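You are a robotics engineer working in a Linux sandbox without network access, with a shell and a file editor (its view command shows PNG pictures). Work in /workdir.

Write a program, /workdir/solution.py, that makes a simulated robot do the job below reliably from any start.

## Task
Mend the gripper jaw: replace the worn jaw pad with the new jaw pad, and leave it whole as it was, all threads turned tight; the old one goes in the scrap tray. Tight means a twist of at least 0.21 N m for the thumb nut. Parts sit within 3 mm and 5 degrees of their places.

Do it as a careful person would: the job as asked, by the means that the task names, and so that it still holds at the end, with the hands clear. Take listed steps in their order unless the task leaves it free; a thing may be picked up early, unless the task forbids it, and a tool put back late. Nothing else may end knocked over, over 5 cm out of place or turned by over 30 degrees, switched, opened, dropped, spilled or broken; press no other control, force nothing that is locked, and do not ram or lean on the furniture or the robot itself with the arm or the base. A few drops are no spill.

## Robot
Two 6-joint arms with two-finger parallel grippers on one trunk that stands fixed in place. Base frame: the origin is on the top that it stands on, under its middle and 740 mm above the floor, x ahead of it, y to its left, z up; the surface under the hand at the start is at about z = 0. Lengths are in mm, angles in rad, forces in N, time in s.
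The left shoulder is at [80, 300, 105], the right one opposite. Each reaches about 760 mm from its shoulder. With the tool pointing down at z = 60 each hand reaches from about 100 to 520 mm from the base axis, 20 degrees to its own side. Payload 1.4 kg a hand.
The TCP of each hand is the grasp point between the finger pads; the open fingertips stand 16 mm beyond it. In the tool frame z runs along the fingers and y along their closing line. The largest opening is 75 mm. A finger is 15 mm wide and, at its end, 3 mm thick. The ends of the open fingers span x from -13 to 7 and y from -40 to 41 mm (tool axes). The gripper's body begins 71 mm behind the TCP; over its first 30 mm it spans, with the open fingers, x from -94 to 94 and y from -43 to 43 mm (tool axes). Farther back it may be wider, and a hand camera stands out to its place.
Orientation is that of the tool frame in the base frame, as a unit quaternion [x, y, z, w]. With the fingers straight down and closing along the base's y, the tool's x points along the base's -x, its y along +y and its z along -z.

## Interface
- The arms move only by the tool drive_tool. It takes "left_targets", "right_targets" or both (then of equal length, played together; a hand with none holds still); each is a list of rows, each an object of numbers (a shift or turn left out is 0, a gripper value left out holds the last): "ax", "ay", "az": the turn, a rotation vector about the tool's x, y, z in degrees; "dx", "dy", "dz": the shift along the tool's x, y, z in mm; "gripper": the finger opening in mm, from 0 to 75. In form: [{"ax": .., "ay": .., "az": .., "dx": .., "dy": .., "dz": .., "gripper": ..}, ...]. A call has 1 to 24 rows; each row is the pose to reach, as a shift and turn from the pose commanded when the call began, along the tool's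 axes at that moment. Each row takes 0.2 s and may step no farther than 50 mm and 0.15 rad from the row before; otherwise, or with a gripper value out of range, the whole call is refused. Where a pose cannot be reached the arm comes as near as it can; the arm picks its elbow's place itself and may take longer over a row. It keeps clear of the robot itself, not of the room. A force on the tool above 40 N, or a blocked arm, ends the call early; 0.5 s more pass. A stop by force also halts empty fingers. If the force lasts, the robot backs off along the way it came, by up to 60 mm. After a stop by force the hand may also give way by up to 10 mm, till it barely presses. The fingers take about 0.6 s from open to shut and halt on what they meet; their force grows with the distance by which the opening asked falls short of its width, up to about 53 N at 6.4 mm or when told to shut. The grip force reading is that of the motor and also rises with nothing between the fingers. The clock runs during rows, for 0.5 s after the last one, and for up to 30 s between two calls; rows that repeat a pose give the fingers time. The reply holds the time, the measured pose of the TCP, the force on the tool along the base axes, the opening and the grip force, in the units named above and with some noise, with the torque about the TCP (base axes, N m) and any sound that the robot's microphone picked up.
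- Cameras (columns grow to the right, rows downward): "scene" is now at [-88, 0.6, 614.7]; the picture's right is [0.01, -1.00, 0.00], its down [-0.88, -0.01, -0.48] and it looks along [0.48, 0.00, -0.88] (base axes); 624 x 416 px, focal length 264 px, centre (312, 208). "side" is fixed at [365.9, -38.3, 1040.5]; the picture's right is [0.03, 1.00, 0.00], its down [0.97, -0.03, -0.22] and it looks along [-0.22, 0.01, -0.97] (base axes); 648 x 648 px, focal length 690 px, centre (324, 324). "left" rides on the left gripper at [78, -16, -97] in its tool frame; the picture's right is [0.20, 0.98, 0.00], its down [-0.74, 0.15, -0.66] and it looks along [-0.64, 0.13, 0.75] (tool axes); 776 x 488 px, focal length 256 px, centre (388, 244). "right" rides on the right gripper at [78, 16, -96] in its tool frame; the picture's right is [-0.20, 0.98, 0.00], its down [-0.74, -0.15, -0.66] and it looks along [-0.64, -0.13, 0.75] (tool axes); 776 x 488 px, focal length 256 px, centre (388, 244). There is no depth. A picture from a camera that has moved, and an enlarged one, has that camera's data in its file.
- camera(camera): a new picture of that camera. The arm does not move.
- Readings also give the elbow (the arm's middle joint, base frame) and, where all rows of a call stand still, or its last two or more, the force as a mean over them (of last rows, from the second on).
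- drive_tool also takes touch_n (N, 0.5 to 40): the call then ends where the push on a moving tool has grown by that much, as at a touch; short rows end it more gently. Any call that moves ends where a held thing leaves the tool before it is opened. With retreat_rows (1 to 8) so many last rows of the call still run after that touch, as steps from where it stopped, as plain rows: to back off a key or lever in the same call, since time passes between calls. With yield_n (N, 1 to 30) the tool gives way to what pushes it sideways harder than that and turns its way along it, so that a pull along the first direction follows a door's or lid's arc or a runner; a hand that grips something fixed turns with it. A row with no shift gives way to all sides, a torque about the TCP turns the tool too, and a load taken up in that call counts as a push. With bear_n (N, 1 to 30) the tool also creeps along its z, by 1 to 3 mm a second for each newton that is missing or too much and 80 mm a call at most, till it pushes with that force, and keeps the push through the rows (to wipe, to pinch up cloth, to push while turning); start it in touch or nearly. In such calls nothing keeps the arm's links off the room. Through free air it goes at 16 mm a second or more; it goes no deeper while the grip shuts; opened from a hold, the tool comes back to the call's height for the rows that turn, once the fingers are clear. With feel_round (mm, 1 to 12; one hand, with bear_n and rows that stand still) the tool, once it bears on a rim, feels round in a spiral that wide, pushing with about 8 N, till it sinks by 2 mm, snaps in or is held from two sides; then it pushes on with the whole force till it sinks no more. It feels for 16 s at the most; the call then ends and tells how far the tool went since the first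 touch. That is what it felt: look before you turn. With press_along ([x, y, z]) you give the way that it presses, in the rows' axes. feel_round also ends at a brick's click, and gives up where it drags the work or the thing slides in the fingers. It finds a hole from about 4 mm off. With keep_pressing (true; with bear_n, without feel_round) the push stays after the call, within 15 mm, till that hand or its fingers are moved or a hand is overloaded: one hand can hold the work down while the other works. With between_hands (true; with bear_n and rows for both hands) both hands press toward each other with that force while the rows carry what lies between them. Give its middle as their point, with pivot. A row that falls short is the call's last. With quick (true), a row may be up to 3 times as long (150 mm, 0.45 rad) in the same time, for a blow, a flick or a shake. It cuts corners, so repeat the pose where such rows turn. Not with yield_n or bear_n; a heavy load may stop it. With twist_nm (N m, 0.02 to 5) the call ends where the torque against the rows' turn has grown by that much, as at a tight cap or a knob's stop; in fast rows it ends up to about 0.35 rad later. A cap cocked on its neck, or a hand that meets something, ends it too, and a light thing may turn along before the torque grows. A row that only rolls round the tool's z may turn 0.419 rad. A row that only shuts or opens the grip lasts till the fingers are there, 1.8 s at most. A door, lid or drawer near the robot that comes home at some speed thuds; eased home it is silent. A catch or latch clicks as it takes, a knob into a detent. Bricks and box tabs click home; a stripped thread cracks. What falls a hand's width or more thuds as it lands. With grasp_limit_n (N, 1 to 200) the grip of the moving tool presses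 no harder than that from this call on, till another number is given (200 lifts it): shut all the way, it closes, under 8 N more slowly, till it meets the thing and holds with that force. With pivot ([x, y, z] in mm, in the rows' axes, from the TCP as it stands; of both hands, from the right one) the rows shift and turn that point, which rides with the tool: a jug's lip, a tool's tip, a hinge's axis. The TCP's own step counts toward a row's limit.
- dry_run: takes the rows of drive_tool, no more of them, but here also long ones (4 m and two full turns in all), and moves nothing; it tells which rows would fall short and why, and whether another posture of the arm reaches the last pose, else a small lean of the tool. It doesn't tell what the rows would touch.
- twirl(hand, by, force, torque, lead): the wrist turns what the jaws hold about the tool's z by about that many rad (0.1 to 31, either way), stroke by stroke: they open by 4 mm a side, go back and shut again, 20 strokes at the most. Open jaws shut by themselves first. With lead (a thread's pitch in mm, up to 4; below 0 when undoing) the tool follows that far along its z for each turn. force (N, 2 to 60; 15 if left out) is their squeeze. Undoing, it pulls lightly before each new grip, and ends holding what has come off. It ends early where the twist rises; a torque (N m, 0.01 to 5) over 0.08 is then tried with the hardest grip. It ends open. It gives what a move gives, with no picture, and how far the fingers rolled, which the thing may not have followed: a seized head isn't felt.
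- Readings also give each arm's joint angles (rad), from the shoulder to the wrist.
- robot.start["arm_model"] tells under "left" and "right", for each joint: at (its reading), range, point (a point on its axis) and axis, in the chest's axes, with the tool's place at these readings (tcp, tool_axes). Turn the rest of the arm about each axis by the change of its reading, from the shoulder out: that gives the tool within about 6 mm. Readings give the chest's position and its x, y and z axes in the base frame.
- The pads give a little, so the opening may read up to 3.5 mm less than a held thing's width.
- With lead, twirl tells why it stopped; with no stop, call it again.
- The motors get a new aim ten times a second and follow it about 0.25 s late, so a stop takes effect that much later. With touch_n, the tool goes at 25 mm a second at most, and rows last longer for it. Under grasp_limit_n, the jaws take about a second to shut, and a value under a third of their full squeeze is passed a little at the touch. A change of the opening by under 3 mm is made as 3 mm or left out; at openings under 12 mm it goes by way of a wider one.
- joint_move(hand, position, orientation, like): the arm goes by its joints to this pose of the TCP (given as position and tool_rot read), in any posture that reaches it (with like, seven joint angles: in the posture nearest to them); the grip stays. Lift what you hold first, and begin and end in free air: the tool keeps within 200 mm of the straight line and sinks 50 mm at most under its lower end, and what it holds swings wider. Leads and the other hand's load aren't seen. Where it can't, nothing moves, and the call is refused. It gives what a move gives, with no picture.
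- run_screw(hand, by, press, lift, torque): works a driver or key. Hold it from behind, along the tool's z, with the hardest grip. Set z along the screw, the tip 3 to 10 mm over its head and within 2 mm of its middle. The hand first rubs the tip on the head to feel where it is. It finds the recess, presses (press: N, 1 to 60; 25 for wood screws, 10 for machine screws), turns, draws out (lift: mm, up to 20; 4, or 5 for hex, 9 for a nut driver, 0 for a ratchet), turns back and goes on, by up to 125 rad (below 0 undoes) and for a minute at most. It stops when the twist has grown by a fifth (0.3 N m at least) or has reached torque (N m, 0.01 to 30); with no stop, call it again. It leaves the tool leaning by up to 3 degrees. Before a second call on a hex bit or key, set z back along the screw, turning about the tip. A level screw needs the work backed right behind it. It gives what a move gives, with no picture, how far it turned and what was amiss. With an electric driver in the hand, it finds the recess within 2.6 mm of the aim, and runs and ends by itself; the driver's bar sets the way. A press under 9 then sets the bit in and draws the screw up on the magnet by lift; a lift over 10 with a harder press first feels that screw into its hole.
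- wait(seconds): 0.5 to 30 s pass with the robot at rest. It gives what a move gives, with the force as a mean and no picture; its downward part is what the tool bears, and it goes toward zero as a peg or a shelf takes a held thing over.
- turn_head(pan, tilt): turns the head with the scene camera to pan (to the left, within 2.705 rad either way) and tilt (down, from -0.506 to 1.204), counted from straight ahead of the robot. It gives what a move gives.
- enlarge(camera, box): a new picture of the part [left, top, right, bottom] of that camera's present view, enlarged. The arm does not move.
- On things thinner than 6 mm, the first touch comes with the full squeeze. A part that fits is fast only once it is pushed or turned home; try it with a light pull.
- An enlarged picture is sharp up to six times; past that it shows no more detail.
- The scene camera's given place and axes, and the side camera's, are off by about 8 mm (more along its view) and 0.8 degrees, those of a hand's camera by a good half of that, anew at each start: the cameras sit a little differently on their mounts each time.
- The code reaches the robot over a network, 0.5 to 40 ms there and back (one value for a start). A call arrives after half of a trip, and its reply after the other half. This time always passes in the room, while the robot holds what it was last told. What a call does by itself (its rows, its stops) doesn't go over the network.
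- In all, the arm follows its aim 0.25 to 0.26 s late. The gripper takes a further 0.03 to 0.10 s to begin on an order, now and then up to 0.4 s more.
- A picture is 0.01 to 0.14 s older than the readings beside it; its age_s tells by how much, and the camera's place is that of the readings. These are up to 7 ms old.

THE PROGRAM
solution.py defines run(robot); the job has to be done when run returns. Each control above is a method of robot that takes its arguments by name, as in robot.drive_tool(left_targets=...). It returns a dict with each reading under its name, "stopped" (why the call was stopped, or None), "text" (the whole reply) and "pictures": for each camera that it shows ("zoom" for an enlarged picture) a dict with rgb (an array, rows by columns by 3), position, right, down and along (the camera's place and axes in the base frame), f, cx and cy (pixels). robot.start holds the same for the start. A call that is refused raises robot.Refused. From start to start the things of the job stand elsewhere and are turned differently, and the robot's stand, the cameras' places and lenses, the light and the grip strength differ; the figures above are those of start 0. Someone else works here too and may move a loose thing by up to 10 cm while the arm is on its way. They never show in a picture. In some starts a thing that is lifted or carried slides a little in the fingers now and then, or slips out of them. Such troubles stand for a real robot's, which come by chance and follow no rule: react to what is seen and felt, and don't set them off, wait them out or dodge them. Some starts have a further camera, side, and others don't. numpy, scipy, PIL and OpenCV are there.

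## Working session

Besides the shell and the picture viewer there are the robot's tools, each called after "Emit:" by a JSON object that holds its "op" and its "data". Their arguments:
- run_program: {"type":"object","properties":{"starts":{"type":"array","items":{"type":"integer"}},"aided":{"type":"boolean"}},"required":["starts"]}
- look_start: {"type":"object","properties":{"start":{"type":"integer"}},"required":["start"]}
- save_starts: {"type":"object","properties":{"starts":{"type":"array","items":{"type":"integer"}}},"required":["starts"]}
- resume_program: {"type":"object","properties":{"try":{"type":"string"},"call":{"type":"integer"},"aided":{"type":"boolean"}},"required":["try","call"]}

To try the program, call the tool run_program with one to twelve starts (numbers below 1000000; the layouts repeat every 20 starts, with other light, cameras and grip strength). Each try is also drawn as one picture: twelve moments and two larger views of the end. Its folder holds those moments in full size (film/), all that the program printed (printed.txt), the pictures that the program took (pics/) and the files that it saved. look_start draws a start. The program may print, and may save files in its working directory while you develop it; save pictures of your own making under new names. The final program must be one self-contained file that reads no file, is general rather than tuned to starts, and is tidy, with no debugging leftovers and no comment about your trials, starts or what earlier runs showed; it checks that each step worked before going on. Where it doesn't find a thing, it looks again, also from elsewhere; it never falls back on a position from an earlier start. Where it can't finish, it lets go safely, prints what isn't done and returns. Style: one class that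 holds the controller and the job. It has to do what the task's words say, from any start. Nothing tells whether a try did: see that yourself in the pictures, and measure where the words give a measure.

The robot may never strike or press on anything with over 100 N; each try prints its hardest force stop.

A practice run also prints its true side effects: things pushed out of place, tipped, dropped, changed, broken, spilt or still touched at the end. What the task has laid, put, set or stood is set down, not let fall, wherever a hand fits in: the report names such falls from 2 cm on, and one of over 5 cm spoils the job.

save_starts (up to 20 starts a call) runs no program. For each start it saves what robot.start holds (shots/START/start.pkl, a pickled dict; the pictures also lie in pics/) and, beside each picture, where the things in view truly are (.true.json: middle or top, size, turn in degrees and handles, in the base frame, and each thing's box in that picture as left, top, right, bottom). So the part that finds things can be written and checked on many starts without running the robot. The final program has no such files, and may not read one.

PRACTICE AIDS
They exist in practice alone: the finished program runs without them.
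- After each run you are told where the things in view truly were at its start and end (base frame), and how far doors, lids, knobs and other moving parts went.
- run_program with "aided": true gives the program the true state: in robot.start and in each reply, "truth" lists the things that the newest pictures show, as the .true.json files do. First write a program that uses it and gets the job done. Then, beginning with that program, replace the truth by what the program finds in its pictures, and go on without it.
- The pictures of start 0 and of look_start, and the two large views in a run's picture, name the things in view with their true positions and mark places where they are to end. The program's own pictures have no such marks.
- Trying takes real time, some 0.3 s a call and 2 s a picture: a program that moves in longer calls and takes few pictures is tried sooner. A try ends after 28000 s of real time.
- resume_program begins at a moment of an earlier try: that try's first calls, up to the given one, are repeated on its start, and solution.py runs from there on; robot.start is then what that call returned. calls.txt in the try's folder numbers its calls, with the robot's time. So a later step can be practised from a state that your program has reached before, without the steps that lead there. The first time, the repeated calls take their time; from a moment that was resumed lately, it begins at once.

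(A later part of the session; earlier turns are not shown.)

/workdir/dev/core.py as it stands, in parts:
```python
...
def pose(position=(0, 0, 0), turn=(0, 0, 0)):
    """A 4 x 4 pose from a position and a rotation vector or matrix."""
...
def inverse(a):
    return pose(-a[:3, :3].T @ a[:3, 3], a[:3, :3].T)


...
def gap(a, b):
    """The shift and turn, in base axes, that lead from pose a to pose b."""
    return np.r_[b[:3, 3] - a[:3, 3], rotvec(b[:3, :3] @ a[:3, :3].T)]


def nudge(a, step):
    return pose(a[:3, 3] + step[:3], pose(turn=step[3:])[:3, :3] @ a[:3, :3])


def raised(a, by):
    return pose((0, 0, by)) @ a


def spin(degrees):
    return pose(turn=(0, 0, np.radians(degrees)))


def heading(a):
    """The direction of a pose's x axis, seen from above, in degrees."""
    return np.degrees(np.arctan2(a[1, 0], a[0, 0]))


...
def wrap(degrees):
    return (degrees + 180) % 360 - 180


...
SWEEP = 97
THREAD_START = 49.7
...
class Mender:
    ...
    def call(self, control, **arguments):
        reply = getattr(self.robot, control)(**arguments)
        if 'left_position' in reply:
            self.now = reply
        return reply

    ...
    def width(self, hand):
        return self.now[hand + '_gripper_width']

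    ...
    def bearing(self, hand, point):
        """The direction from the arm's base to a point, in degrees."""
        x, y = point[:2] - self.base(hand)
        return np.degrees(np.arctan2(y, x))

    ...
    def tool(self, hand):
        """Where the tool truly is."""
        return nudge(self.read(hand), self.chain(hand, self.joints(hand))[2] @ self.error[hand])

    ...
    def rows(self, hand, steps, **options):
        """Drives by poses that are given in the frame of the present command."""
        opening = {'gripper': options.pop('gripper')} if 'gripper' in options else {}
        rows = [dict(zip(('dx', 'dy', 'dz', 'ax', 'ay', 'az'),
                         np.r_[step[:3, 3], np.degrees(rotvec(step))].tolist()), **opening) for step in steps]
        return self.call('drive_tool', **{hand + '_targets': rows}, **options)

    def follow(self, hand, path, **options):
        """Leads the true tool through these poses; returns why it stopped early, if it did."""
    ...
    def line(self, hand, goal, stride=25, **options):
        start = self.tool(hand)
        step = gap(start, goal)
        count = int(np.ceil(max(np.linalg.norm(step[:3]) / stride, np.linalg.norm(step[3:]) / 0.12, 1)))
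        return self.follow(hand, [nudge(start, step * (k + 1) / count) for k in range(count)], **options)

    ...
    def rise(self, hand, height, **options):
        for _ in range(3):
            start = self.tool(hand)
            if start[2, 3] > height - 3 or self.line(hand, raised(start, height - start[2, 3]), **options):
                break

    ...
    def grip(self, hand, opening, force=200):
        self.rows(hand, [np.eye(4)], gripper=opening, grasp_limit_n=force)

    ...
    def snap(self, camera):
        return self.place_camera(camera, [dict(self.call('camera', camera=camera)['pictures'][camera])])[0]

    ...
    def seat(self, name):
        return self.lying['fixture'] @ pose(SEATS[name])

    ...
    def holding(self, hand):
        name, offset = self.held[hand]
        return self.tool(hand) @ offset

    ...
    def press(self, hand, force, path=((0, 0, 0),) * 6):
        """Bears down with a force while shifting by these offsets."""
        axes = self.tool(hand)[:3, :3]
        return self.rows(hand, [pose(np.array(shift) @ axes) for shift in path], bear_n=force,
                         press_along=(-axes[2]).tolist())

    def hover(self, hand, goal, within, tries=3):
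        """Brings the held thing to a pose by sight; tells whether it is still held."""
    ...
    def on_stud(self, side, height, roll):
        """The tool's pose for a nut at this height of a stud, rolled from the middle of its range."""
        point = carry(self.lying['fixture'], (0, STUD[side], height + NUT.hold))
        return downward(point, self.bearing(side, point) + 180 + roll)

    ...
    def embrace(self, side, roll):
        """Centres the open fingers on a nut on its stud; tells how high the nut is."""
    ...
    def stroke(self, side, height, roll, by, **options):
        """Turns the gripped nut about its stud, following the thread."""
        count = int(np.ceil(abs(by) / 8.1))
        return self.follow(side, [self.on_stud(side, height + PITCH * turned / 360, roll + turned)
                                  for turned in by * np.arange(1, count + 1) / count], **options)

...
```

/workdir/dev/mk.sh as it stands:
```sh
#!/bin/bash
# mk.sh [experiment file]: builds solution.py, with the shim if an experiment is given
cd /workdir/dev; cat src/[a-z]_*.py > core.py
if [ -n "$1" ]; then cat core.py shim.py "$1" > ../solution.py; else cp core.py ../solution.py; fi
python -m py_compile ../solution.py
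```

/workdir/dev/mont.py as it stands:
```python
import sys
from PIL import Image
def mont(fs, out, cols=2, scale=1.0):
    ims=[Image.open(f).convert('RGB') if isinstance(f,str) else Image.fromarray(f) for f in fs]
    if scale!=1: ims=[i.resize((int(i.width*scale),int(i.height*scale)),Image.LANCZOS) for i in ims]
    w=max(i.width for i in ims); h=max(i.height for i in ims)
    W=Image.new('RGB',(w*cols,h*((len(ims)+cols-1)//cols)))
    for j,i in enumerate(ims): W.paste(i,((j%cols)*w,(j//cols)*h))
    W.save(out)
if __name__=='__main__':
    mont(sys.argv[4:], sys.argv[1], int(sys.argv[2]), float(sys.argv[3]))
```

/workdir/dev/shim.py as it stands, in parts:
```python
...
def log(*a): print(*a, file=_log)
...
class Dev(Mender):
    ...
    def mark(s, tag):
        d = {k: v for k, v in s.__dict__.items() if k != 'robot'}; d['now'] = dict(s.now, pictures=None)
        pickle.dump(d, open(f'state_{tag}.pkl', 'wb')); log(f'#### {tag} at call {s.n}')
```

```bash
cd /workdir/runs/014_start0; grep -E ">>>>|bear_n|####|^pick" log.txt | cut -c1-330 | sed 's/.press_along[^}]*//; s/feel<run<<module>//'
```

```text
400 t496  l x3 {'bear_n': 8, 'feel_round': 6, } at [250.59 -26.23  50.2 ] yaw 92 F [2.4, -0.8, 10.6] M [0.01, 0.28, -0.07] w 28.5 the left tool went since the first touch: [-0.8, -0.2, -0.9]
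>>>> pad est off [-0.56 -0.52  1.95] [ 2.04 -1.99  1.42] [([249.0, -30.0, 43.0], -89.0, 2, [29.0, 56.0])]
>>>> pad released est off [-0.94 -0.5   1.94] [1.7  0.05 0.25] [([249.0, -31.0, 42.0], -90.0, 0, [29.0, 55.0])]
#### pad_in at call 408
pick True
#### frame_over at call 427
>>>> before est off [-0.57  2.31 26.91] [0.18 0.11 0.02] [([249.0, -28.0, 64.0], -90.0, 0, [59.0, 69.0])]
445 t539  r x3 {'bear_n': 8, 'feel_round': 6, } at [253.88 -24.97  51.57] yaw -89 F [-0.1, 0.1, 0.3] M [0.06, -0.01, 0.01] w 51.6 the right tool went since the first touch: [2.2, -1.7, -23.0] | stopped in row 3 (right hand): it sa
>>>> after est off [ 0.82 -1.32  0.22] [-0.39  0.31  0.02] [([250.0, -31.0, 38.0], -90.0, 0, [33.0, 43.0])]
>>>> before est off [-1.45  2.56 28.05] [ 0.03 -0.26 -0.12] [([248.0, -27.0, 65.0], -90.0, 0, [60.0, 71.0])]
469 t562  r x3 {'bear_n': 8, 'feel_round': 6, } at [255.85 -25.08  50.97] yaw -89 F [-0.1, 0.4, -0.5] M [-0.01, 0.01, 0.01] w 51.6 the right tool went since the first touch: [3.0, -2.3, -23.1] | stopped in row 3 (right hand): it sank
>>>> after est off [ 1.37 -0.67  0.06] [-0.46  0.57 -0.11] [([251.0, -30.0, 38.0], -90.0, 0, [33.0, 43.0])]
>>>> before est off [-0.33  0.75 27.13] [ 0.05 -0.07 -0.06] [([250.0, -29.0, 64.0], -90.0, 0, [59.0, 69.0])]
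489 t590  r x3 {'bear_n': 8, 'feel_round': 6, } at [249.57 -22.34  50.07] yaw -89 F [0.1, -4.7, 7.9] M [0.35, 0.18, 0.1] w 51.6 the right tool went since the first touch: [-0.6, 0.2, -0.2]
>>>> after est off [-0.18 -0.59  0.73] [-0.49 -2.83 -0.1 ] [([249.0, -30.0, 39.0], -90.0, 3, [32.0, 45.0])]
>>>> before est off [-0.22 -0.58 26.94] [-0.52  0.1   0.13] [([249.0, -30.0, 63.0], -90.0, 0, [57.0, 69.0])]
512 t621  r x3 {'bear_n': 8, 'feel_round': 6, } at [249.83 -22.87  50.16] yaw -89 F [0.4, -4.0, 7.9] M [0.38, 0.17, 0.02] w 51.6 the right tool went since the first touch: [-0.5, 0.1, 0.7]
>>>> after est off [-0.07 -1.01  1.32] [-0.96 -2.54 -0.02] [([249.0, -30.0, 39.0], -90.0, 3, [32.0, 47.0])]
>>>> before est off [ 0.04 -0.92 27.24] [-0.4  -0.2  -0.21] [([250.0, -30.0, 64.0], -90.0, 0, [58.0, 69.0])]
532 t650  r x3 {'bear_n': 8, 'feel_round': 6, } at [251.54 -24.87  50.93] yaw -89 F [2.0, -2.5, 6.9] M [0.11, 0.21, 0.0] w 51.6 the right tool went since the first touch: [-0.6, -0.2, 1.7]
>>>> after est off [ 0.09 -0.96  2.51] [-0.58 -4.   -0.01] [([249.0, -31.0, 40.0], -90.0, 4, [33.0, 48.0])]
535 t667  r x3 {'bear_n': 8, 'feel_round': 6, } at [251.19 -27.52  53.72] yaw -88 F [5.2, -1.5, 6.3] M [0.01, 0.22, 0.05] w 51.6 the right tool went since the first touch: [-0.3, -0.1, 1.7]
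>>>> after est off [ 0.52 -1.37  4.28] [-0.13 -7.18  0.07] [([249.0, -30.0, 42.0], -90.0, 7, [34.0, 51.0])]
538 t684  r x3 {'bear_n': 8, 'feel_round': 6, } at [251.72 -27.74  55.  ] yaw -88 F [8.1, 4.5, 5.5] M [-0.05, 0.29, 0.05] w 51.6 the right tool went since the first touch: [-0.2, -0.3, 1.3]
>>>> after est off [-0.54 -2.28  7.82] [-1.11 -9.62 -0.89] [([250.0, -30.0, 44.0], -90.0, 10, [33.0, 55.0])]
>>>> frame released est off [-4.17  0.19  6.55] [ 0.2  -8.95  0.14] [([250.0, -30.0, 38.0], -90.0, 0, [33.0, 43.0])]
#### frame_on at call 545
pick True
#### nut_over at call 565
>>>> before est off [ 1.37  0.05 17.8 ] [-0.24 -0.35  0.14] [([252.0, 60.0, 74.0], -126.0, 1, [61.0, 86.0]), ([161.0, -216.0, 12.0], -99.0, 0, [0.0, 24.0])]
581 t730  l x3 {'bear_n': 5, 'feel_round': 5, } at [249.82  64.85  68.59] yaw 32 F [0.5, 0.0, -1.3] M [0.16, 0.01, 0.05] w 27.0 the left tool went since the first touch: [-1.6, -0.9, -6.1] | stopped in row 3 (left hand): it sank and
>>>> after est off [-0.49 -0.7   6.1 ] [-0.95 -1.27  0.55] [([250.0, 60.0, 62.0], -129.0, 0, [50.0, 74.0]), ([161.0, -216.0, 12.0], -99.0, 0, [0.0, 24.0])]
>>>> before est off [-1.33  0.87 17.12] [ 0.15  0.25 -0.1 ] [([249.0, 61.0, 73.0], -129.0, 2, [60.0, 86.0]), ([161.0, -216.0, 12.0], -99.0, 0, [0.0, 24.0])]
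595 t754  l x3 {'bear_n': 5, 'feel_round': 5, } at [248.6   64.52  64.06] yaw 32 F [3.8, -1.4, 5.8] M [0.22, 0.21, 0.06] w 26.7 the left tool went since the first touch: [0.3, 0.3, -3.8]
>>>> after est off [-0.28 -0.75  5.85] [-1.41 -1.49  0.55] [([250.0, 60.0, 62.0], -135.0, 0, [50.0, 74.0]), ([161.0, -216.0, 12.0], -99.0, 0, [0.0, 24.0])]
>>>> before est off [-0.78  0.12  6.57] [1.14 0.04 0.1 ] [([250.0, 60.0, 62.0], -136.0, 0, [50.0, 74.0]), ([161.0, -216.0, 12.0], -99.0, 0, [0.0, 24.0])]
616 t783  l x3 {'bear_n': 5, 'feel_round': 5, } at [245.16  62.22  72.45] yaw 31 F [7.3, -4.7, 5.6] M [0.57, 0.45, -0.07] w 27.3 the left tool went since the first touch: [-0.4, 0.5, -1.9] | stops so far: 1, the hardest at 40 N
>>>> after est off [ 0.67 -1.78  5.54] [-3.84 -5.89 -0.67] [([250.0, 60.0, 62.0], -138.0, 0, [50.0, 74.0]), ([161.0, -216.0, 12.0], -99.0, 0, [0.0, 24.0])]
>>>> before est off [-10.21   2.23  50.68] [-2.32 -0.57 -0.42] [([250.0, 60.0, 62.0], -137.0, 0, [50.0, 74.0]), ([161.0, -216.0, 12.0], -99.0, 0, [0.0, 24.0])]
630 t810  l x3 {'bear_n': 5, 'feel_round': 5, } at [232.29  65.08  88.99] yaw 32 F [2.5, -0.4, 8.4] M [0.09, 0.09, 0.01] w 0.0 the left tool went since the first touch: [-0.3, -0.9, -0.3] | stops so far: 1, the hardest at 40 N
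>>>> after est off [-11.54   1.56  12.2 ] [-1.32 -3.72 -0.03] [([250.0, 60.0, 62.0], -136.0, 0, [50.0, 74.0]), ([161.0, -216.0, 12.0], -99.0, 0, [0.0, 24.0])]
631 t827  l x3 {'bear_n': 5, 'feel_round': 5, } at [217.85  70.7   77.05] yaw 31 F [1.4, 2.3, 1.1] M [0.02, -0.1, -0.04] w 0.0 the left tool went since the first touch: [-15.0, 5.8, -12.5] | stops so far: 1, the hardest at 40 N
>>>> after est off [-26.8    6.33   0.04] [-2.66 -2.31 -0.47] [([250.0, 60.0, 62.0], -135.0, 0, [50.0, 74.0]), ([161.0, -216.0, 12.0], -99.0, 0, [0.0, 24.0])]
>>>> before est off [-30.23   8.74  14.37] [-1.64 -1.29 -0.51] [([250.0, 60.0, 62.0], -135.0, 0, [50.0, 74.0]), ([161.0, -216.0, 12.0], -99.0, 0, [0.0, 24.0])]
633 t848  l x3 {'bear_n': 5, 'feel_round': 5, } at [213.79  73.84  46.58] yaw 31 F [-2.7, -1.3, 8.2] M [0.02, -0.15, -0.01] w 0.0 the left tool went since the first touch: [-0.7, 0.3, -0.3] | stops so far: 1, the hardest at 40 N
>>>> after est off [-29.89   9.28 -30.22] [-2.98 -3.94 -0.51] [([250.0, 60.0, 62.0], -135.0, 0, [50.0, 74.0]), ([161.0, -216.0, 12.0], -99.0, 0, [0.0, 24.0])]
>>>> before est off [-35.44  16.9    5.71] [-1.65 -1.29 -0.5 ] [([250.0, 60.0, 62.0], -135.0, 0, [50.0, 74.0]), ([161.0, -216.0, 12.0], -99.0, 0, [0.0, 24.0])]
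635 t871  l x3 {'bear_n': 5, 'feel_round': 5, } at [207.64  81.67  26.21] yaw 31 F [-1.5, -2.3, 6.3] M [0.09, -0.03, 0.03] w 0.0 the left tool went since the first touch: [-0.8, -0.2, 0.0] | stops so far: 1, the hardest at 40 N
>>>> after est off [-36.25  16.88 -50.65] [-3.34 -3.57 -0.63] [([250.0, 60.0, 62.0], -135.0, 0, [50.0, 74.0]), ([161.0, -216.0, 12.0], -99.0, 0, [0.0, 24.0])]
#### nut_on at call 635
```

```bash
cd /workdir/dev; grep -A3 -E "^40[3-6] " ../runs/014_start0/log.txt | cut -c1-220|tail -8; python vf.py 014_start0 1.0 2 408 408w 545 583
```

```text
403 t497 grip<let_go<run l x1 {'grasp_limit_n': 200, 'g': 46.8} at [257.69 -24.82  51.7 ] yaw 93 F [3.7, 0.2, 10.3] M [0.06, 0.34, 0.0] w 46.2 
404 t498 line<rise<run l x1  at [252.41 -22.11  59.94] yaw 93 F [-3.1, 7.2, -1.3] M [-0.02, -0.15, -0.07] w 46.5 
405 t499 line<rise<run l x1  at [251.08 -23.04  69.36] yaw 93 F [-2.7, 7.5, -1.9] M [-0.07, -0.12, -0.02] w 46.5 
406 t499 line<rise<run l x1  at [251.41 -23.3   73.76] yaw 93 F [0.5, 0.0, -0.5] M [-0.03, -0.11, -0.05] w 46.5 
      [408] fit fixture share 0.97 moved [0.66 1.12 0.94] [0.1  0.04 0.16] sd [0.15 0.24 0.2 ]
      [408] fit new pad share 0.87 moved [-0.39  0.02 -0.01] [-0.34  2.05 -1.14] sd [0.08 0.18 0.34] centre [252.92 -25.15  43.94] tilt [ 0.05 -1.7 ] yaw 1.6 TRUE ([249.0, -31.0, 42.0], -90.0, 0)
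>>>> pad released est off [-0.94 -0.5   1.94] [1.7  0.05 0.25] [([249.0, -31.0, 42.0], -90.0, 0, [29.0, 55.0])]
```

View /tmp/a.png

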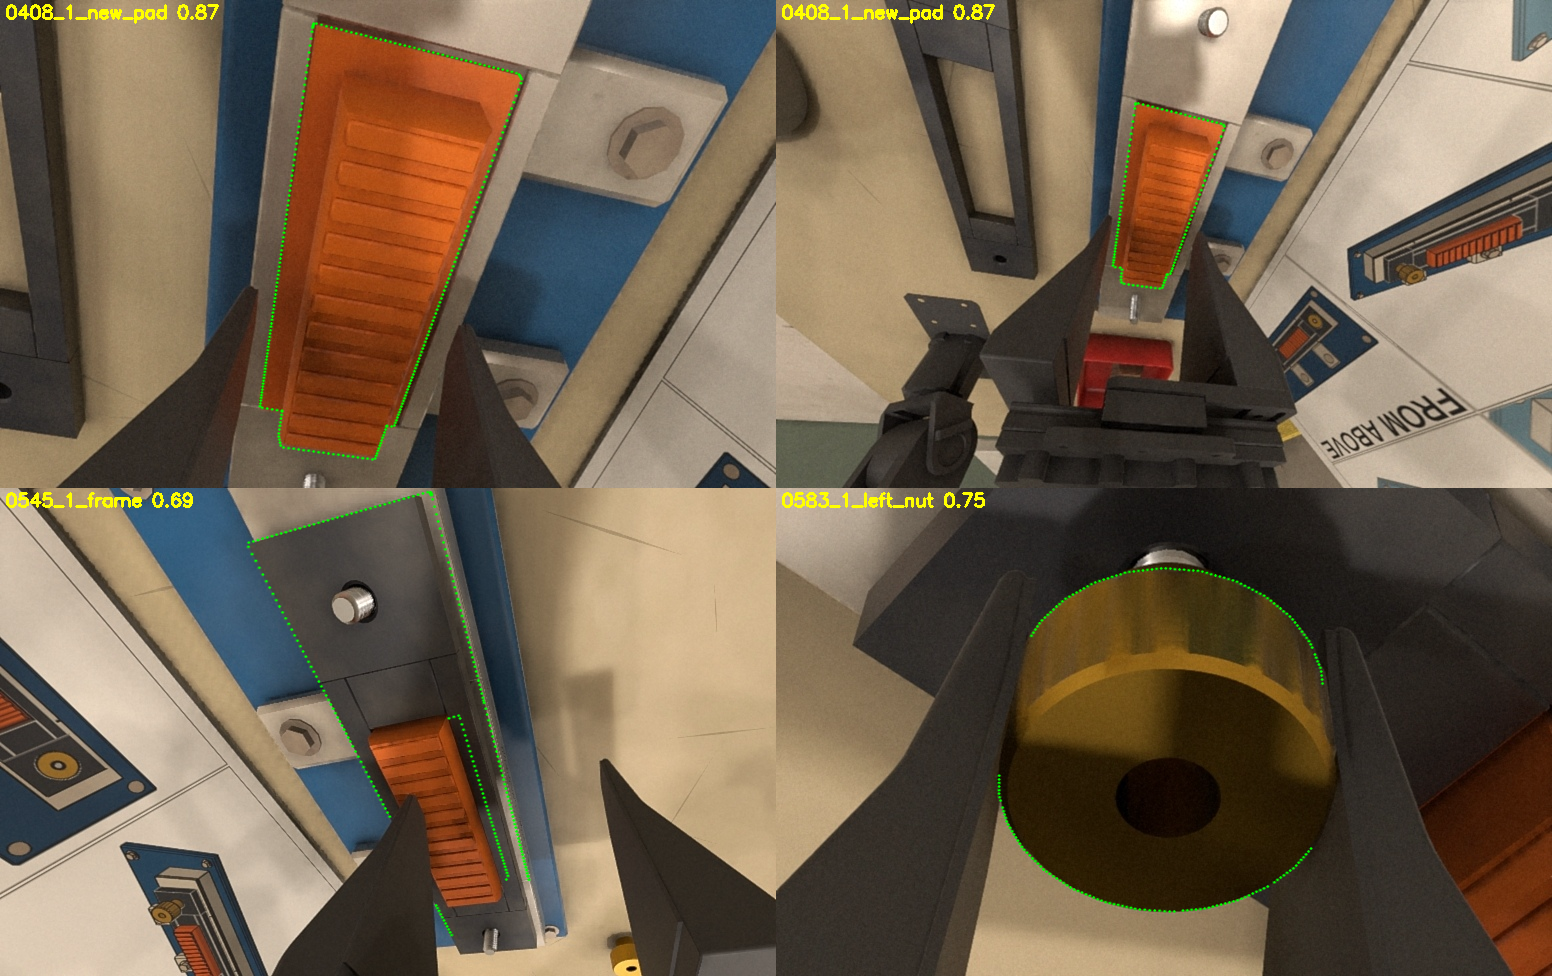

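```bash
cd /workdir/dev; cat > x5.py <<'E'
def nut(s):
    s.snap('scene'); t=s.tr['things'] if isinstance(s.tr,dict) else s.tr
    return [(x['centre'],x['yaw'],x['tilt']) for x in t if x['name']=='thumb nut' and x['centre'][2]>30]
def rollof(s,side):
    t=s.tool(side); return wrap(heading(t)-s.bearing(side,t[:3,3])-180)
def run(robot):
    s=Dev(robot,'/workdir/runs/014_start0/state_nut_over.pkl'); s.keep=False
    side=hand='left'; name='left nut'; goal=s.goal
    s.lying['frame']=s.seat('frame'); s.lying['new pad']=s.seat('new pad')
    for k in range(3):
        s.hover(hand,raised(goal,17),1.2,3)
        s.press(hand,3)
        if s.holding(hand)[2,3]>52.5: s.rows(hand,[np.eye(4)]*3,bear_n=5,feel_round=5,press_along=(-s.tool(hand)[2,:3]).tolist())
        log('>>>> on',s.holding(hand)[:3,3],nut(s))
        if s.holding(hand)[2,3]<52.5: break
    s.rows(hand,[np.eye(4)]*4,bear_n=1,yield_n=1)
    s.rows(hand,[np.eye(4)]*4,yield_n=1)
    height=THREAD_START
    for k in range(20):
        roll=rollof(s,side)
        st=s.stroke(side,height,roll,-SWEEP-roll,twist_nm=0.2,**({'bear_n':2} if k<2 else {}))
        log('>>>> stroke',k,height,st,nut(s))
        if st and height<45: break
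        if hand in s.held: s.lying[name]=s.holding(hand); del s.held[hand]
        s.grip(side,46); roll=rollof(s,side)
        n=int(np.ceil((SWEEP-roll)/8.1)); s.follow(side,[s.on_stud(side,height,roll+(SWEEP-roll)*(j+1)/n) for j in range(n)])
        height=s.embrace(side,SWEEP)
        s.grip(side,0,15)
    s.mark('snug')
    for f in (8,15,25,35):
        s.grip(side,46); roll=rollof(s,side)
        n=max(1,int(np.ceil(abs(40-roll)/8.1))); s.follow(side,[s.on_stud(side,height,roll+(40-roll)*(j+1)/n) for j in range(n)])
        s.embrace(side,40); s.grip(side,0,f)
        for j in range(8):
            s.rows(side,[spin(2),spin(4),spin(4),spin(4),spin(4)])
            log('>>>> f',f,j,'roll %.1f'%rollof(s,side),s.now['left_moment'],s.now['left_finger_force'],nut(s) if j%2 else '')
        s.rows(side,[spin(-3)])
E
./mk.sh x5.py
```

```text
(no output)
```

Emit:
{"op": "resume_program", "data": {"try": "014_start0", "call": 565, "aided": true}}

```text
start 0: the program ran to its end; ended at 1032 s after 224 calls; force stops 0; side effects: jaw nut is still touched; picture: runs/015_start0/film.png
truly, at the start (base frame, mm): new jaw pad middle [252.0, 298.0, 13.0], turned -57.0 degrees; clamp frame middle [250.0, -30.0, 38.0], turned -90.0 degrees; thumb nut middle [250.0, 60.0, 55.0], turned -90.0 degrees; thumb nut middle [250.0, -120.0, 55.0], turned -90.0 degrees; worn jaw pad middle [250.0, -30.0, 42.0], turned -90.0 degrees; jaw scrap top [260.0, -320.0, 4.0], turned -90.0 degrees; scrap tray middle [260.0, -320.0, 18.0], turned -90.0 degrees; marker pen middle [620.0, 440.0, 9.0], turned -75.0 degrees; leaflet middle [455.0, 8.0, 133.0], turned -86.0 degrees; folding rule middle [620.0, -510.0, 17.0], turned -97.0 degrees
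truly, at the end (base frame, mm): new jaw pad middle [249.0, -31.0, 42.0], turned -90.0 degrees; clamp frame middle [250.0, -30.0, 38.0], turned -90.0 degrees; thumb nut middle [250.0, 60.0, 54.0], turned 85.0 degrees; thumb nut middle [161.0, -216.0, 12.0], turned -99.0 degrees; worn jaw pad middle [268.0, -322.0, 17.0], turned 90.0 degrees; jaw scrap top [260.0, -320.0, 4.0], turned -90.0 degrees; scrap tray middle [260.0, -320.0, 18.0], turned -90.0 degrees; leaflet middle [455.0, 8.0, 133.0], turned -86.0 degrees
```

```bash
cd /workdir/runs/015_start0; grep -E ">>>>|bear_n|yield_n|twist|####|rack" log.txt | cut -c1-330 | sed 's/.press_along[^}]*//; s/<run<<module>//'
```

```text
579 t723 press l x6 {'bear_n': 3, } at [251.27  65.19  73.14] yaw 32 F [-0.2, -1.9, 2.2] M [0.12, -0.01, -0.03] w 27.0 
580 t740 run<<module><_run_code l x3 {'bear_n': 5, 'feel_round': 5, } at [249.05  63.9   64.95] yaw 32 F [0.4, 0.7, 6.3] M [-0.02, 0.18, -0.04] w 26.7 the left tool went since the first touch: [0.4, 0.1, -3.5]
>>>> on [249.95  64.48  45.5 ] [([250.0, 60.0, 62.0], -134.0, 0)]
582 t741 run<<module><_run_code l x4 {'bear_n': 1, 'yield_n': 1} at [249.25  63.9   64.95] yaw 32 F [-1.5, 1.9, 5.4] M [-0.07, 0.12, -0.03] w 26.7 
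583 t742 run<<module><_run_code l x4 {'yield_n': 1} at [249.25  63.9   64.95] yaw 32 F [-1.1, 2.6, 4.8] M [-0.12, 0.08, -0.05] w 26.7 
584 t743 stroke l x1 {'twist_nm': 0.2, 'bear_n': 2} at [250.32  64.49  65.05] yaw 32 F [-1.3, 0.2, 4.0] M [0.07, -0.05, 0.0] w 26.7 
>>>> stroke 0 49.7 None [([250.0, 60.0, 62.0], -134.0, 0)]
595 t760 stroke l x24 {'twist_nm': 0.2, 'bear_n': 2} at [252.58  66.62  68.98] yaw 41 F [2.0, -3.0, 4.8] M [0.07, 0.04, 0.06] w 27.6 
596 t761 stroke l x1 {'twist_nm': 0.2, 'bear_n': 2} at [251.7   66.25  68.96] yaw 32 F [1.4, -0.4, 4.2] M [-0.12, -0.02, 0.06] w 27.6 
>>>> stroke 1 49.79142547495125 None [([250.0, 60.0, 62.0], 34.0, 0)]
606 t777 stroke l x24 {'twist_nm': 0.2} at [252.01  65.83  69.31] yaw 33 F [0.8, -5.7, 2.5] M [0.18, -0.04, 0.06] w 27.0 
>>>> stroke 2 49.02408283576481 None [([250.0, 60.0, 61.0], -162.0, 0)]
616 t794 stroke l x24 {'twist_nm': 0.2} at [251.54  66.45  67.84] yaw 33 F [0.9, -1.1, 0.4] M [-0.1, -0.02, 0.02] w 27.6 
>>>> stroke 3 48.258847308575994 None [([250.0, 60.0, 60.0], 7.0, 0)]
624 t808 stroke l x24 {'twist_nm': 0.2} at [251.46  66.68  67.4 ] yaw 33 F [0.7, -1.5, 2.6] M [-0.05, 0.06, 0.07] w 27.3 
>>>> stroke 4 47.519117753551264 None [([250.0, 60.0, 60.0], 173.0, 0)]
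632 t824 stroke l x24 {'twist_nm': 0.2} at [250.62  65.87  65.89] yaw 33 F [1.1, -3.1, 2.7] M [0.13, 0.15, 0.11] w 26.7 
>>>> stroke 5 46.83103781765486 None [([250.0, 60.0, 59.0], -13.0, 0)]
642 t840 stroke l x24 {'twist_nm': 0.2} at [251.2   66.48  65.97] yaw 33 F [0.7, -1.2, 2.6] M [-0.03, 0.03, 0.07] w 27.6 
>>>> stroke 6 46.31498809291694 None [([250.0, 60.0, 58.0], 156.0, 0)]
650 t855 stroke l x24 {'twist_nm': 0.2} at [251.54  66.79  65.1 ] yaw 33 F [3.2, -3.9, 1.7] M [0.01, 0.15, 0.04] w 27.0 
>>>> stroke 7 45.597173709036994 None [([250.0, 60.0, 58.0], -40.0, 0)]
659 t870 stroke l x24 {'twist_nm': 0.2} at [252.45  67.93  64.48] yaw 33 F [-0.7, 3.3, -0.8] M [-0.1, -0.03, 0.09] w 27.3 
>>>> stroke 8 44.90059834792716 None [([250.0, 60.0, 57.0], 130.0, 0)]
669 t886 stroke l x24 {'twist_nm': 0.2} at [250.91  66.3   64.33] yaw 33 F [1.5, -1.9, 2.4] M [-0.08, -0.05, 0.1] w 27.6 
>>>> stroke 9 44.35125833899623 None [([250.0, 60.0, 56.0], -63.0, 0)]
678 t904 stroke l x24 {'twist_nm': 0.2} at [251.2   66.04  62.76] yaw 41 F [0.8, -1.6, 0.9] M [-0.09, 0.01, 0.07] w 27.0 
679 t905 stroke l x1 {'twist_nm': 0.2} at [251.6   66.68  62.64] yaw 32 F [-0.9, 0.6, -0.7] M [-0.17, -0.1, 0.07] w 27.0 
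>>>> stroke 10 43.77034404360408 None [([250.0, 60.0, 56.0], 106.0, 0)]
689 t922 stroke l x24 {'twist_nm': 0.2} at [251.06  66.1   62.04] yaw 33 F [1.7, -2.6, 1.7] M [0.06, 0.08, 0.07] w 27.6 
>>>> stroke 11 42.821146099533415 None [([250.0, 60.0, 55.0], -85.0, 0)]
697 t939 stroke l x24 {'twist_nm': 0.2} at [252.43  67.87  61.96] yaw 41 F [-0.8, 0.0, 0.1] M [-0.06, -0.14, 0.15] w 27.6 
698 t940 stroke l x2 {'twist_nm': 0.2} at [250.87  66.19  61.75] yaw 33 F [-0.5, 0.0, -0.2] M [-0.13, -0.15, 0.16] w 27.0 
>>>> stroke 12 42.051607224172756 None [([250.0, 60.0, 54.0], 107.0, 0)]
707 t955 stroke l x24 {'twist_nm': 0.2} at [266.22  47.52  62.49] yaw 127 F [-0.4, 0.0, -0.2] M [-0.07, -0.11, -0.01] w 0.0 stopped in row 13 (left hand): the held thing left the tool; the commanded pose is now the measured one
>>>> stroke 13 41.65406041773113 stopped in row 13 (left hand): the held thing left the tool; the commanded pose is now the measured one [([250.0, 60.0, 54.0], 106.0, 0)]
#### snug at call 708
>>>> f 8 0 roll 36.9 [0.02, -0.05, 0.1] 11.4 
>>>> f 8 1 roll 32.7 [-0.04, 0.0, 0.13] 10.4 [([250.0, 60.0, 54.0], 106.0, 0)]
>>>> f 8 2 roll 28.8 [-0.02, 0.04, 0.11] 9.3 
>>>> f 8 3 roll 24.7 [0.0, 0.04, 0.07] 7.7 [([250.0, 60.0, 54.0], 106.0, 0)]
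>>>> f 8 4 roll 21.2 [0.04, -0.05, 0.12] 7.9 
>>>> f 8 5 roll 17.4 [0.06, 0.0, 0.14] 9.8 [([250.0, 60.0, 54.0], 105.0, 0)]
>>>> f 8 6 roll 13.5 [-0.03, -0.02, 0.13] 9.9 
>>>> f 8 7 roll 9.3 [0.07, -0.02, 0.16] 11.3 [([250.0, 60.0, 54.0], 105.0, 0)]
>>>> f 15 0 roll 37.8 [0.09, 0.01, 0.15] 14.5 
>>>> f 15 1 roll 33.7 [0.0, 0.0, 0.09] 14.9 [([250.0, 60.0, 54.0], 105.0, 0)]
>>>> f 15 2 roll 29.4 [-0.02, 0.02, 0.1] 14.1 
>>>> f 15 3 roll 25.4 [0.01, -0.06, 0.06] 12.0 [([250.0, 60.0, 54.0], 105.0, 0)]
>>>> f 15 4 roll 21.5 [-0.02, 0.0, 0.13] 10.6 
>>>> f 15 5 roll 18.1 [0.08, 0.0, 0.15] 11.5 [([250.0, 60.0, 54.0], 104.0, 0)]
>>>> f 15 6 roll 14.2 [0.03, -0.05, 0.17] 13.4 
>>>> f 15 7 roll 10.2 [0.08, 0.0, 0.15] 14.4 [([250.0, 60.0, 54.0], 104.0, 0)]
>>>> f 25 0 roll 37.3 [0.1, -0.01, 0.17] 26.1 
>>>> f 25 1 roll 33.9 [0.1, 0.06, 0.18] 25.7 [([250.0, 60.0, 54.0], 101.0, 0)]
>>>> f 25 2 roll 29.2 [-0.03, -0.07, 0.18] 26.1 
>>>> f 25 3 roll 25.2 [0.0, 0.01, 0.12] 25.2 [([250.0, 60.0, 54.0], 101.0, 0)]
>>>> f 25 4 roll 20.6 [0.1, 0.04, 0.01] 23.6 
>>>> f 25 5 roll 17.8 [0.2, -0.07, 0.17] 23.7 [([250.0, 60.0, 54.0], 101.0, 0)]
>>>> f 25 6 roll 14.1 [0.14, -0.07, 0.2] 22.7 
>>>> f 25 7 roll 10.0 [0.18, -0.06, 0.21] 23.6 [([250.0, 60.0, 54.0], 96.0, 0)]
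>>>> f 35 0 roll 38.9 [0.32, -0.1, 0.21] 31.1 
>>>> f 35 1 roll 35.0 [0.31, -0.05, 0.24] 31.0 [([250.0, 60.0, 54.0], 92.0, 0)]
>>>> f 35 2 roll 31.5 [0.35, -0.07, 0.31] 30.8 
>>>> f 35 3 roll 27.6 [0.28, -0.02, 0.31] 31.9 [([250.0, 60.0, 54.0], 86.0, 0)]
>>>> f 35 4 roll 23.0 [0.12, 0.0, 0.25] 33.1 
>>>> f 35 5 roll 18.7 [0.17, -0.05, 0.24] 34.1 [([250.0, 60.0, 54.0], 86.0, 0)]
>>>> f 35 6 roll 14.4 [0.09, 0.0, 0.25] 33.8 
>>>> f 35 7 roll 9.8 [0.03, 0.04, 0.19] 32.4 [([250.0, 60.0, 54.0], 85.0, 0)]
```

```bash
cd /workdir/dev; cat > x6.py <<'E'
def nut(s):
    s.snap('scene'); t=s.tr['things'] if isinstance(s.tr,dict) else s.tr
    return [(x['centre'],x['yaw'],x['tilt']) for x in t if x['name']=='thumb nut' and x['centre'][2]>30]
def rollof(s,side):
    t=s.tool(side); return wrap(heading(t)-s.bearing(side,t[:3,3])-180)
def back(s,side,to,height=42):
    s.grip(side,46); roll=rollof(s,side)
    n=max(1,int(np.ceil(abs(to-roll)/8.1))); s.follow(side,[s.on_stud(side,height,roll+(to-roll)*(j+1)/n) for j in range(n)])
    s.embrace(side,to)
def run(robot):
    s=Dev(robot,'/workdir/runs/015_start0/state_snug.pkl'); s.keep=False
    side=hand='left'; name='left nut'; height=42
    s.grip(side,46); s.rise(side,98)
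    for rep in range(3):
        back(s,side,60); s.grip(side,0)
        for j in range(14):
            s.rows(side,[spin(3),spin(6),spin(6),spin(6),spin(6)])
            log('>>>> ',rep,j,'roll %.1f'%rollof(s,side),s.tool(side)[:3,3],s.now['left_moment'],s.now['left_finger_force'],s.width(side),nut(s) if j%2 else '')
    # undo and redo with twist stops
    for tw in (0.1,0.15,0.22,0.3):
        back(s,side,-60); s.grip(side,0); s.stroke(side,height,-60,150); log('>>>> undone',nut(s))
        back(s,side,SWEEP); s.grip(side,0); st=s.stroke(side,height,SWEEP,-2*SWEEP,twist_nm=tw); log('>>>> redone',tw,st,rollof(s,side),s.now['left_moment'],nut(s))
        s.call('wait',seconds=.6)
E
./mk.sh x6.py
```

```text
(no output)
```

Emit:
{"op": "resume_program", "data": {"try": "015_start0", "call": 708, "aided": true}}

```text
start 0: the program ran to its end; ended at 1128 s after 162 calls; force stops 0; side effects: jaw nut is still touched; picture: runs/016_start0/film.png
truly, at the start (base frame, mm): new jaw pad middle [252.0, 298.0, 13.0], turned -57.0 degrees; clamp frame middle [250.0, -30.0, 38.0], turned -90.0 degrees; thumb nut middle [250.0, 60.0, 55.0], turned -90.0 degrees; thumb nut middle [250.0, -120.0, 55.0], turned -90.0 degrees; worn jaw pad middle [250.0, -30.0, 42.0], turned -90.0 degrees; jaw scrap top [260.0, -320.0, 4.0], turned -90.0 degrees; scrap tray middle [260.0, -320.0, 18.0], turned -90.0 degrees; marker pen middle [620.0, 440.0, 9.0], turned -75.0 degrees; leaflet middle [455.0, 8.0, 133.0], turned -86.0 degrees; folding rule middle [620.0, -510.0, 17.0], turned -97.0 degrees
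truly, at the end (base frame, mm): new jaw pad middle [249.0, -31.0, 42.0], turned -90.0 degrees; clamp frame middle [249.0, -30.0, 38.0], turned -90.0 degrees; thumb nut middle [250.0, 60.0, 54.0], turned 94.0 degrees; thumb nut middle [161.0, -216.0, 12.0], turned -99.0 degrees; worn jaw pad middle [268.0, -322.0, 17.0], turned 90.0 degrees; jaw scrap top [260.0, -320.0, 4.0], turned -90.0 degrees; scrap tray middle [260.0, -320.0, 18.0], turned -90.0 degrees; leaflet middle [455.0, 8.0, 133.0], turned -86.0 degrees
```

```bash
cd /workdir/runs/016_start0; grep -E ">>>>|bear_n|yield_n|twist|seconds|####|rack" log.txt | cut -c1-300 | sed 's/.press_along[^}]*//; s/<run<<module>//'
```

```text
>>>>  0 0 roll 55.4 [252.16  65.47  61.65] [0.29, 0.07, 0.09] 53.2 26.4 
>>>>  0 1 roll 50.3 [251.95  65.2   61.56] [0.4, 0.12, 0.16] 53.2 26.4 [([250.0, 60.0, 54.0], 102.0, 0)]
>>>>  0 2 roll 44.4 [251.63  64.86  61.33] [0.25, 0.07, 0.19] 53.0 26.4 
>>>>  0 3 roll 38.9 [251.93  64.63  61.41] [0.37, 0.0, 0.25] 53.1 26.4 [([250.0, 60.0, 54.0], 92.0, 0)]
>>>>  0 4 roll 33.4 [251.69  64.61  61.37] [0.33, -0.05, 0.27] 52.8 26.4 
>>>>  0 5 roll 28.0 [252.19  64.7   61.52] [0.18, 0.09, 0.38] 52.5 26.4 [([250.0, 60.0, 54.0], 83.0, 0)]
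>>>>  0 6 roll 22.2 [252.27  64.61  61.56] [0.22, 0.01, 0.38] 53.1 26.4 
>>>>  0 7 roll 16.8 [252.26  64.51  61.64] [0.2, 0.04, 0.5] 53.1 26.4 [([250.0, 60.0, 54.0], 73.0, 0)]
>>>>  0 8 roll 11.3 [252.16  64.35  61.48] [0.14, 0.02, 0.59] 53.0 26.7 
>>>>  0 9 roll 4.9 [251.73  64.7   61.42] [0.19, -0.11, 0.51] 52.8 27.0 [([250.0, 60.0, 54.0], 67.0, 0)]
>>>>  0 10 roll -2.1 [251.6   64.88  61.33] [0.15, -0.13, 0.37] 53.2 27.0 
>>>>  0 11 roll -9.5 [251.37  65.1   61.31] [0.05, -0.13, 0.27] 52.8 26.7 [([250.0, 60.0, 54.0], 67.0, 0)]
>>>>  0 12 roll -15.1 [251.6   64.76  61.28] [-0.01, -0.01, 0.3] 53.5 26.4 
>>>>  0 13 roll -19.5 [251.76  64.48  61.39] [0.05, -0.21, 0.48] 53.0 26.4 [([250.0, 60.0, 54.0], 66.0, 0)]
>>>>  1 0 roll 57.1 [252.07  64.78  63.07] [0.21, 0.05, 0.32] 52.9 27.0 
>>>>  1 1 roll 50.6 [252.74  64.45  62.92] [-0.02, 0.08, 0.32] 53.4 27.0 [([250.0, 60.0, 54.0], 66.0, 0)]
>>>>  1 2 roll 44.2 [252.33  64.29  63.1 ] [0.26, 0.12, 0.2] 53.0 26.4 
>>>>  1 3 roll 40.4 [253.14  64.16  63.09] [0.28, 0.07, 0.44] 52.5 26.4 [([250.0, 60.0, 54.0], 65.0, 0)]
>>>>  1 4 roll 35.2 [253.74  63.76  63.05] [0.16, 0.14, 0.57] 53.0 26.4 
>>>>  1 5 roll 28.1 [255.13  62.72  63.04] [0.06, 0.12, 0.48] 53.5 27.0 [([250.0, 60.0, 54.0], 64.0, 0)]
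>>>>  1 6 roll 20.1 [255.91  61.1   63.23] [0.17, -0.01, 0.2] 52.9 26.1 
>>>>  1 7 roll 15.2 [256.64  59.94  63.3 ] [-0.04, 0.15, 0.36] 52.8 26.1 [([250.0, 60.0, 54.0], 64.0, 0)]
>>>>  1 8 roll 8.2 [266.27  45.44  62.15] [-0.07, 0.01, 0.04] 41.1 0.0 
>>>>  1 9 roll 2.2 [264.27  49.    62.07] [-0.01, 0.03, 0.04] 40.9 0.0 [([250.0, 60.0, 54.0], 64.0, 0)]
>>>>  1 10 roll -3.9 [264.28  48.75  62.  ] [0.01, 0.04, 0.01] 40.8 0.0 
>>>>  1 11 roll -9.9 [264.71  48.53  61.04] [0.1, 0.11, 0.06] 40.4 0.0 [([250.0, 60.0, 54.0], 64.0, 0)]
>>>>  1 12 roll -16.1 [264.64  48.29  61.19] [-0.03, 0.01, 0.02] 40.9 0.0 
>>>>  1 13 roll -21.8 [264.6   47.86  61.3 ] [-0.04, 0.09, 0.01] 40.5 0.0 [([250.0, 60.0, 54.0], 64.0, 0)]
>>>>  2 0 roll 57.2 [251.84  65.21  62.2 ] [0.09, 0.06, 0.41] 53.0 27.0 
>>>>  2 1 roll 50.9 [253.03  65.09  62.2 ] [0.21, 0.14, 0.31] 53.1 27.0 [([250.0, 60.0, 54.0], 63.0, 0)]
>>>>  2 2 roll 43.7 [252.68  64.96  62.25] [-0.03, 0.03, 0.17] 53.1 26.7 
>>>>  2 3 roll 39.4 [252.99  64.51  62.21] [0.0, 0.12, 0.36] 52.8 26.4 [([250.0, 60.0, 54.0], 63.0, 0)]
>>>>  2 4 roll 34.6 [253.62  64.28  62.4 ] [0.03, 0.03, 0.59] 52.8 26.4 
>>>>  2 5 roll 28.6 [254.71  63.54  62.32] [0.36, 0.08, 0.56] 53.2 26.7 [([250.0, 60.0, 54.0], 62.0, 0)]
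>>>>  2 6 roll 20.2 [255.87  61.95  62.39] [0.03, 0.07, 0.27] 53.1 26.4 
>>>>  2 7 roll 14.7 [256.4   60.87  62.46] [-0.06, 0.16, 0.32] 52.7 26.1 [([250.0, 60.0, 54.0], 62.0, 0)]
>>>>  2 8 roll 9.4 [256.73  59.62  62.4 ] [-0.06, 0.06, 0.37] 52.9 26.1 
>>>>  2 9 roll 2.2 [265.11  43.71  61.4 ] [-0.11, -0.06, 0.0] 37.6 0.0 [([250.0, 60.0, 54.0], 61.0, 0)]
>>>>  2 10 roll -4.1 [263.48  48.29  61.2 ] [-0.03, -0.02, 0.02] 37.6 0.0 
>>>>  2 11 roll -10.1 [263.31  47.94  60.93] [0.01, 0.06, 0.04] 37.5 0.0 [([250.0, 60.0, 54.0], 61.0, 0)]
>>>>  2 12 roll -16.2 [262.86  47.21  60.77] [-0.1, 0.02, 0.01] 36.9 0.0 
>>>>  2 13 roll -21.9 [263.11  47.17  60.44] [-0.01, 0.06, 0.05] 38.0 0.0 [([250.0, 60.0, 54.0], 61.0, 0)]
>>>> undone [([250.0, 60.0, 55.0], -160.0, 0)]
814 t1063 stroke l x24 {'twist_nm': 0.1} at [251.88  66.11  62.42] yaw 137 F [1.0, -1.2, -0.5] M [-0.01, 0.17, -0.09] w 27.0 stopped in row 12 (left hand): the torque grew by the amount asked; the commanded pose is now the measured one
>>>> redone 0.1 stopped in row 12 (left hand): the torque grew by the amount asked; the commanded pose is now the measured one 7.999500924872962 [-0.01, 0.17, -0.09] [([250.0, 60.0, 54.0], 112.0, 0)]
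816 t1064 run<<module><_run_code l x0 {'seconds': 0.6} at [251.77  66.11  62.31] yaw 137 F [0.5, -0.6, 0.4] M [-0.12, 0.11, -0.07] w 27.0 
>>>> undone [([250.0, 60.0, 55.0], -99.0, 0)]
830 t1084 stroke l x24 {'twist_nm': 0.15} at [251.89  67.47  61.55] yaw 69 F [0.1, -0.3, -0.5] M [0.1, 0.14, -0.04] w 26.7 stopped in row 21 (left hand): the torque grew by the amount asked; the commanded pose is now the measured one
>>>> redone 0.15 stopped in row 21 (left hand): the torque grew by the amount asked; the commanded pose is now the measured one -60.46654692992681 [0.1, 0.14, -0.04] [([250.0, 60.0, 54.0], 109.0, 0)]
832 t1085 run<<module><_run_code l x0 {'seconds': 0.6} at [251.99  67.37  61.55] yaw 69 F [0.5, -0.3, -0.2] M [0.07, 0.21, -0.04] w 26.7 
>>>> undone [([250.0, 60.0, 55.0], -100.0, 0)]
849 t1106 stroke l x24 {'twist_nm': 0.22} at [251.37  66.49  59.63] yaw 57 F [0.9, 0.6, -0.3] M [0.01, 0.21, -0.1] w 26.4 stopped in row 23 (left hand): the torque grew by the amount asked; the commanded pose is now the measured one
>>>> redone 0.22 stopped in row 23 (left hand): the torque grew by the amount asked; the commanded pose is now the measured one -72.54280681934424 [0.01, 0.21, -0.1] [([250.0, 60.0, 54.0], 99.0, 0)]
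851 t1107 run<<module><_run_code l x0 {'seconds': 0.6} at [251.35  66.59  59.74] yaw 57 F [-0.1, 0.5, 1.1] M [0.05, 0.14, -0.04] w 26.4 
>>>> undone [([250.0, 60.0, 55.0], -113.0, 0)]
868 t1127 stroke l x24 {'twist_nm': 0.3} at [250.45  65.75  61.28] yaw 77 F [-0.5, 0.8, 0.2] M [0.06, 0.17, 0.03] w 26.4 stopped in row 20 (left hand): the torque grew by the amount asked; the commanded pose is now the measured one
>>>> redone 0.3 stopped in row 20 (left hand): the torque grew by the amount asked; the commanded pose is now the measured one -52.214317588572186 [0.06, 0.17, 0.03] [([250.0, 60.0, 54.0], 94.0, 0)]
870 t1128 run<<module><_run_code l x0 {'seconds': 0.6} at [250.55  65.85  61.38] yaw 77 F [0.3, 0.5, 0.3] M [0.02, -0.01, 0.06] w 26.4 
```

```bash
cd /workdir/dev; cat > x7.py <<'E'
def run(robot):
    s=Dev(robot,'/workdir/runs/012_start0/state_pad_over.pkl'); s.keep=False
    hand='left'; rng=np.random.default_rng(1); base=raised(s.goal,25)@inverse(s.held[hand][1])
    res={}
    for rep in range(8):
      for gp,gr,n in ((1,1,1),(1,0,1),(.6,0,1),(.6,.6,1),(1,1,3),(.6,.6,3)):
        goal=pose(rng.uniform(-6,6,3))@base
        s.line(hand,raised(goal,20)); s.line(hand,goal); e=[]
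        for k in range(5):
            t=s.tool(hand); m=gap(t,goal); e.append((np.linalg.norm(m[:2]),abs(m[2]),np.degrees(np.linalg.norm(m[3:]))))
            if k<4: s.follow(hand,[nudge(t,m*np.repeat([gp,gr],3)*(j+1)/n) for j in range(n)])
        res.setdefault((gp,gr,n),[]).append(e)
    for k,v in res.items(): log('>>>>',k,'xy',np.mean(v,0)[:,0],'z',np.mean(v,0)[:,1],'deg',np.mean(v,0)[:,2])
E
./mk.sh x7.py
```

```text
(no output)
```

Emit:
{"op": "resume_program", "data": {"try": "012_start0", "call": 391, "aided": true}}

```text
start 0: the program ran to its end; ended at 712 s after 288 calls; force stops 0; side effects: jaw pad is still touched; picture: runs/017_start0/film.png
truly, at the start (base frame, mm): new jaw pad middle [252.0, 298.0, 13.0], turned -57.0 degrees; clamp frame middle [250.0, -30.0, 38.0], turned -90.0 degrees; thumb nut middle [250.0, 60.0, 55.0], turned -90.0 degrees; thumb nut middle [250.0, -120.0, 55.0], turned -90.0 degrees; worn jaw pad middle [250.0, -30.0, 42.0], turned -90.0 degrees; jaw scrap top [260.0, -320.0, 4.0], turned -90.0 degrees; scrap tray middle [260.0, -320.0, 18.0], turned -90.0 degrees; marker pen middle [620.0, 440.0, 9.0], turned -75.0 degrees; leaflet middle [455.0, 8.0, 133.0], turned -86.0 degrees; folding rule middle [620.0, -510.0, 17.0], turned -97.0 degrees
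truly, at the end (base frame, mm): new jaw pad middle [248.0, -33.0, 62.0], turned -90.0 degrees; clamp frame middle [136.0, -32.0, 5.0], turned -91.0 degrees; thumb nut middle [160.0, 148.0, 12.0], turned 25.0 degrees; thumb nut middle [161.0, -216.0, 12.0], turned -99.0 degrees; worn jaw pad middle [268.0, -322.0, 17.0], turned 90.0 degrees; jaw scrap top [260.0, -320.0, 4.0], turned -90.0 degrees; scrap tray middle [260.0, -320.0, 18.0], turned -90.0 degrees; leaflet middle [455.0, 8.0, 133.0], turned -86.0 degrees; folding rule middle [620.0, -510.0, 17.0], turned -97.0 degrees
```

```bash
cd /workdir/runs/017_start0; grep -E ">>>>" log.txt | cut -c1-300
```

```text
>>>> (1, 1, 1) xy [1.44 1.12 1.19 0.86 0.93] z [2.44 1.21 0.75 1.18 0.89] deg [0.29 0.22 0.33 0.26 0.29]
>>>> (1, 0, 1) xy [1.45 1.   0.79 0.9  0.98] z [1.89 0.85 0.93 1.2  1.01] deg [0.48 0.5  0.38 0.47 0.36]
>>>> (0.6, 0, 1) xy [1.59 0.87 0.71 0.72 0.48] z [1.74 1.29 1.14 0.99 0.74] deg [0.39 0.29 0.32 0.35 0.29]
>>>> (0.6, 0.6, 1) xy [1.49 1.1  0.98 1.04 1.14] z [2.25 1.05 1.6  1.53 1.12] deg [0.32 0.32 0.27 0.31 0.27]
>>>> (1, 1, 3) xy [0.85 1.38 1.   1.07 1.05] z [2.72 1.13 1.11 1.98 0.78] deg [0.3  0.35 0.29 0.33 0.33]
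>>>> (0.6, 0.6, 3) xy [1.41 1.05 1.29 1.   0.66] z [1.59 1.62 1.93 2.01 1.15] deg [0.35 0.5  0.46 0.31 0.28]
```

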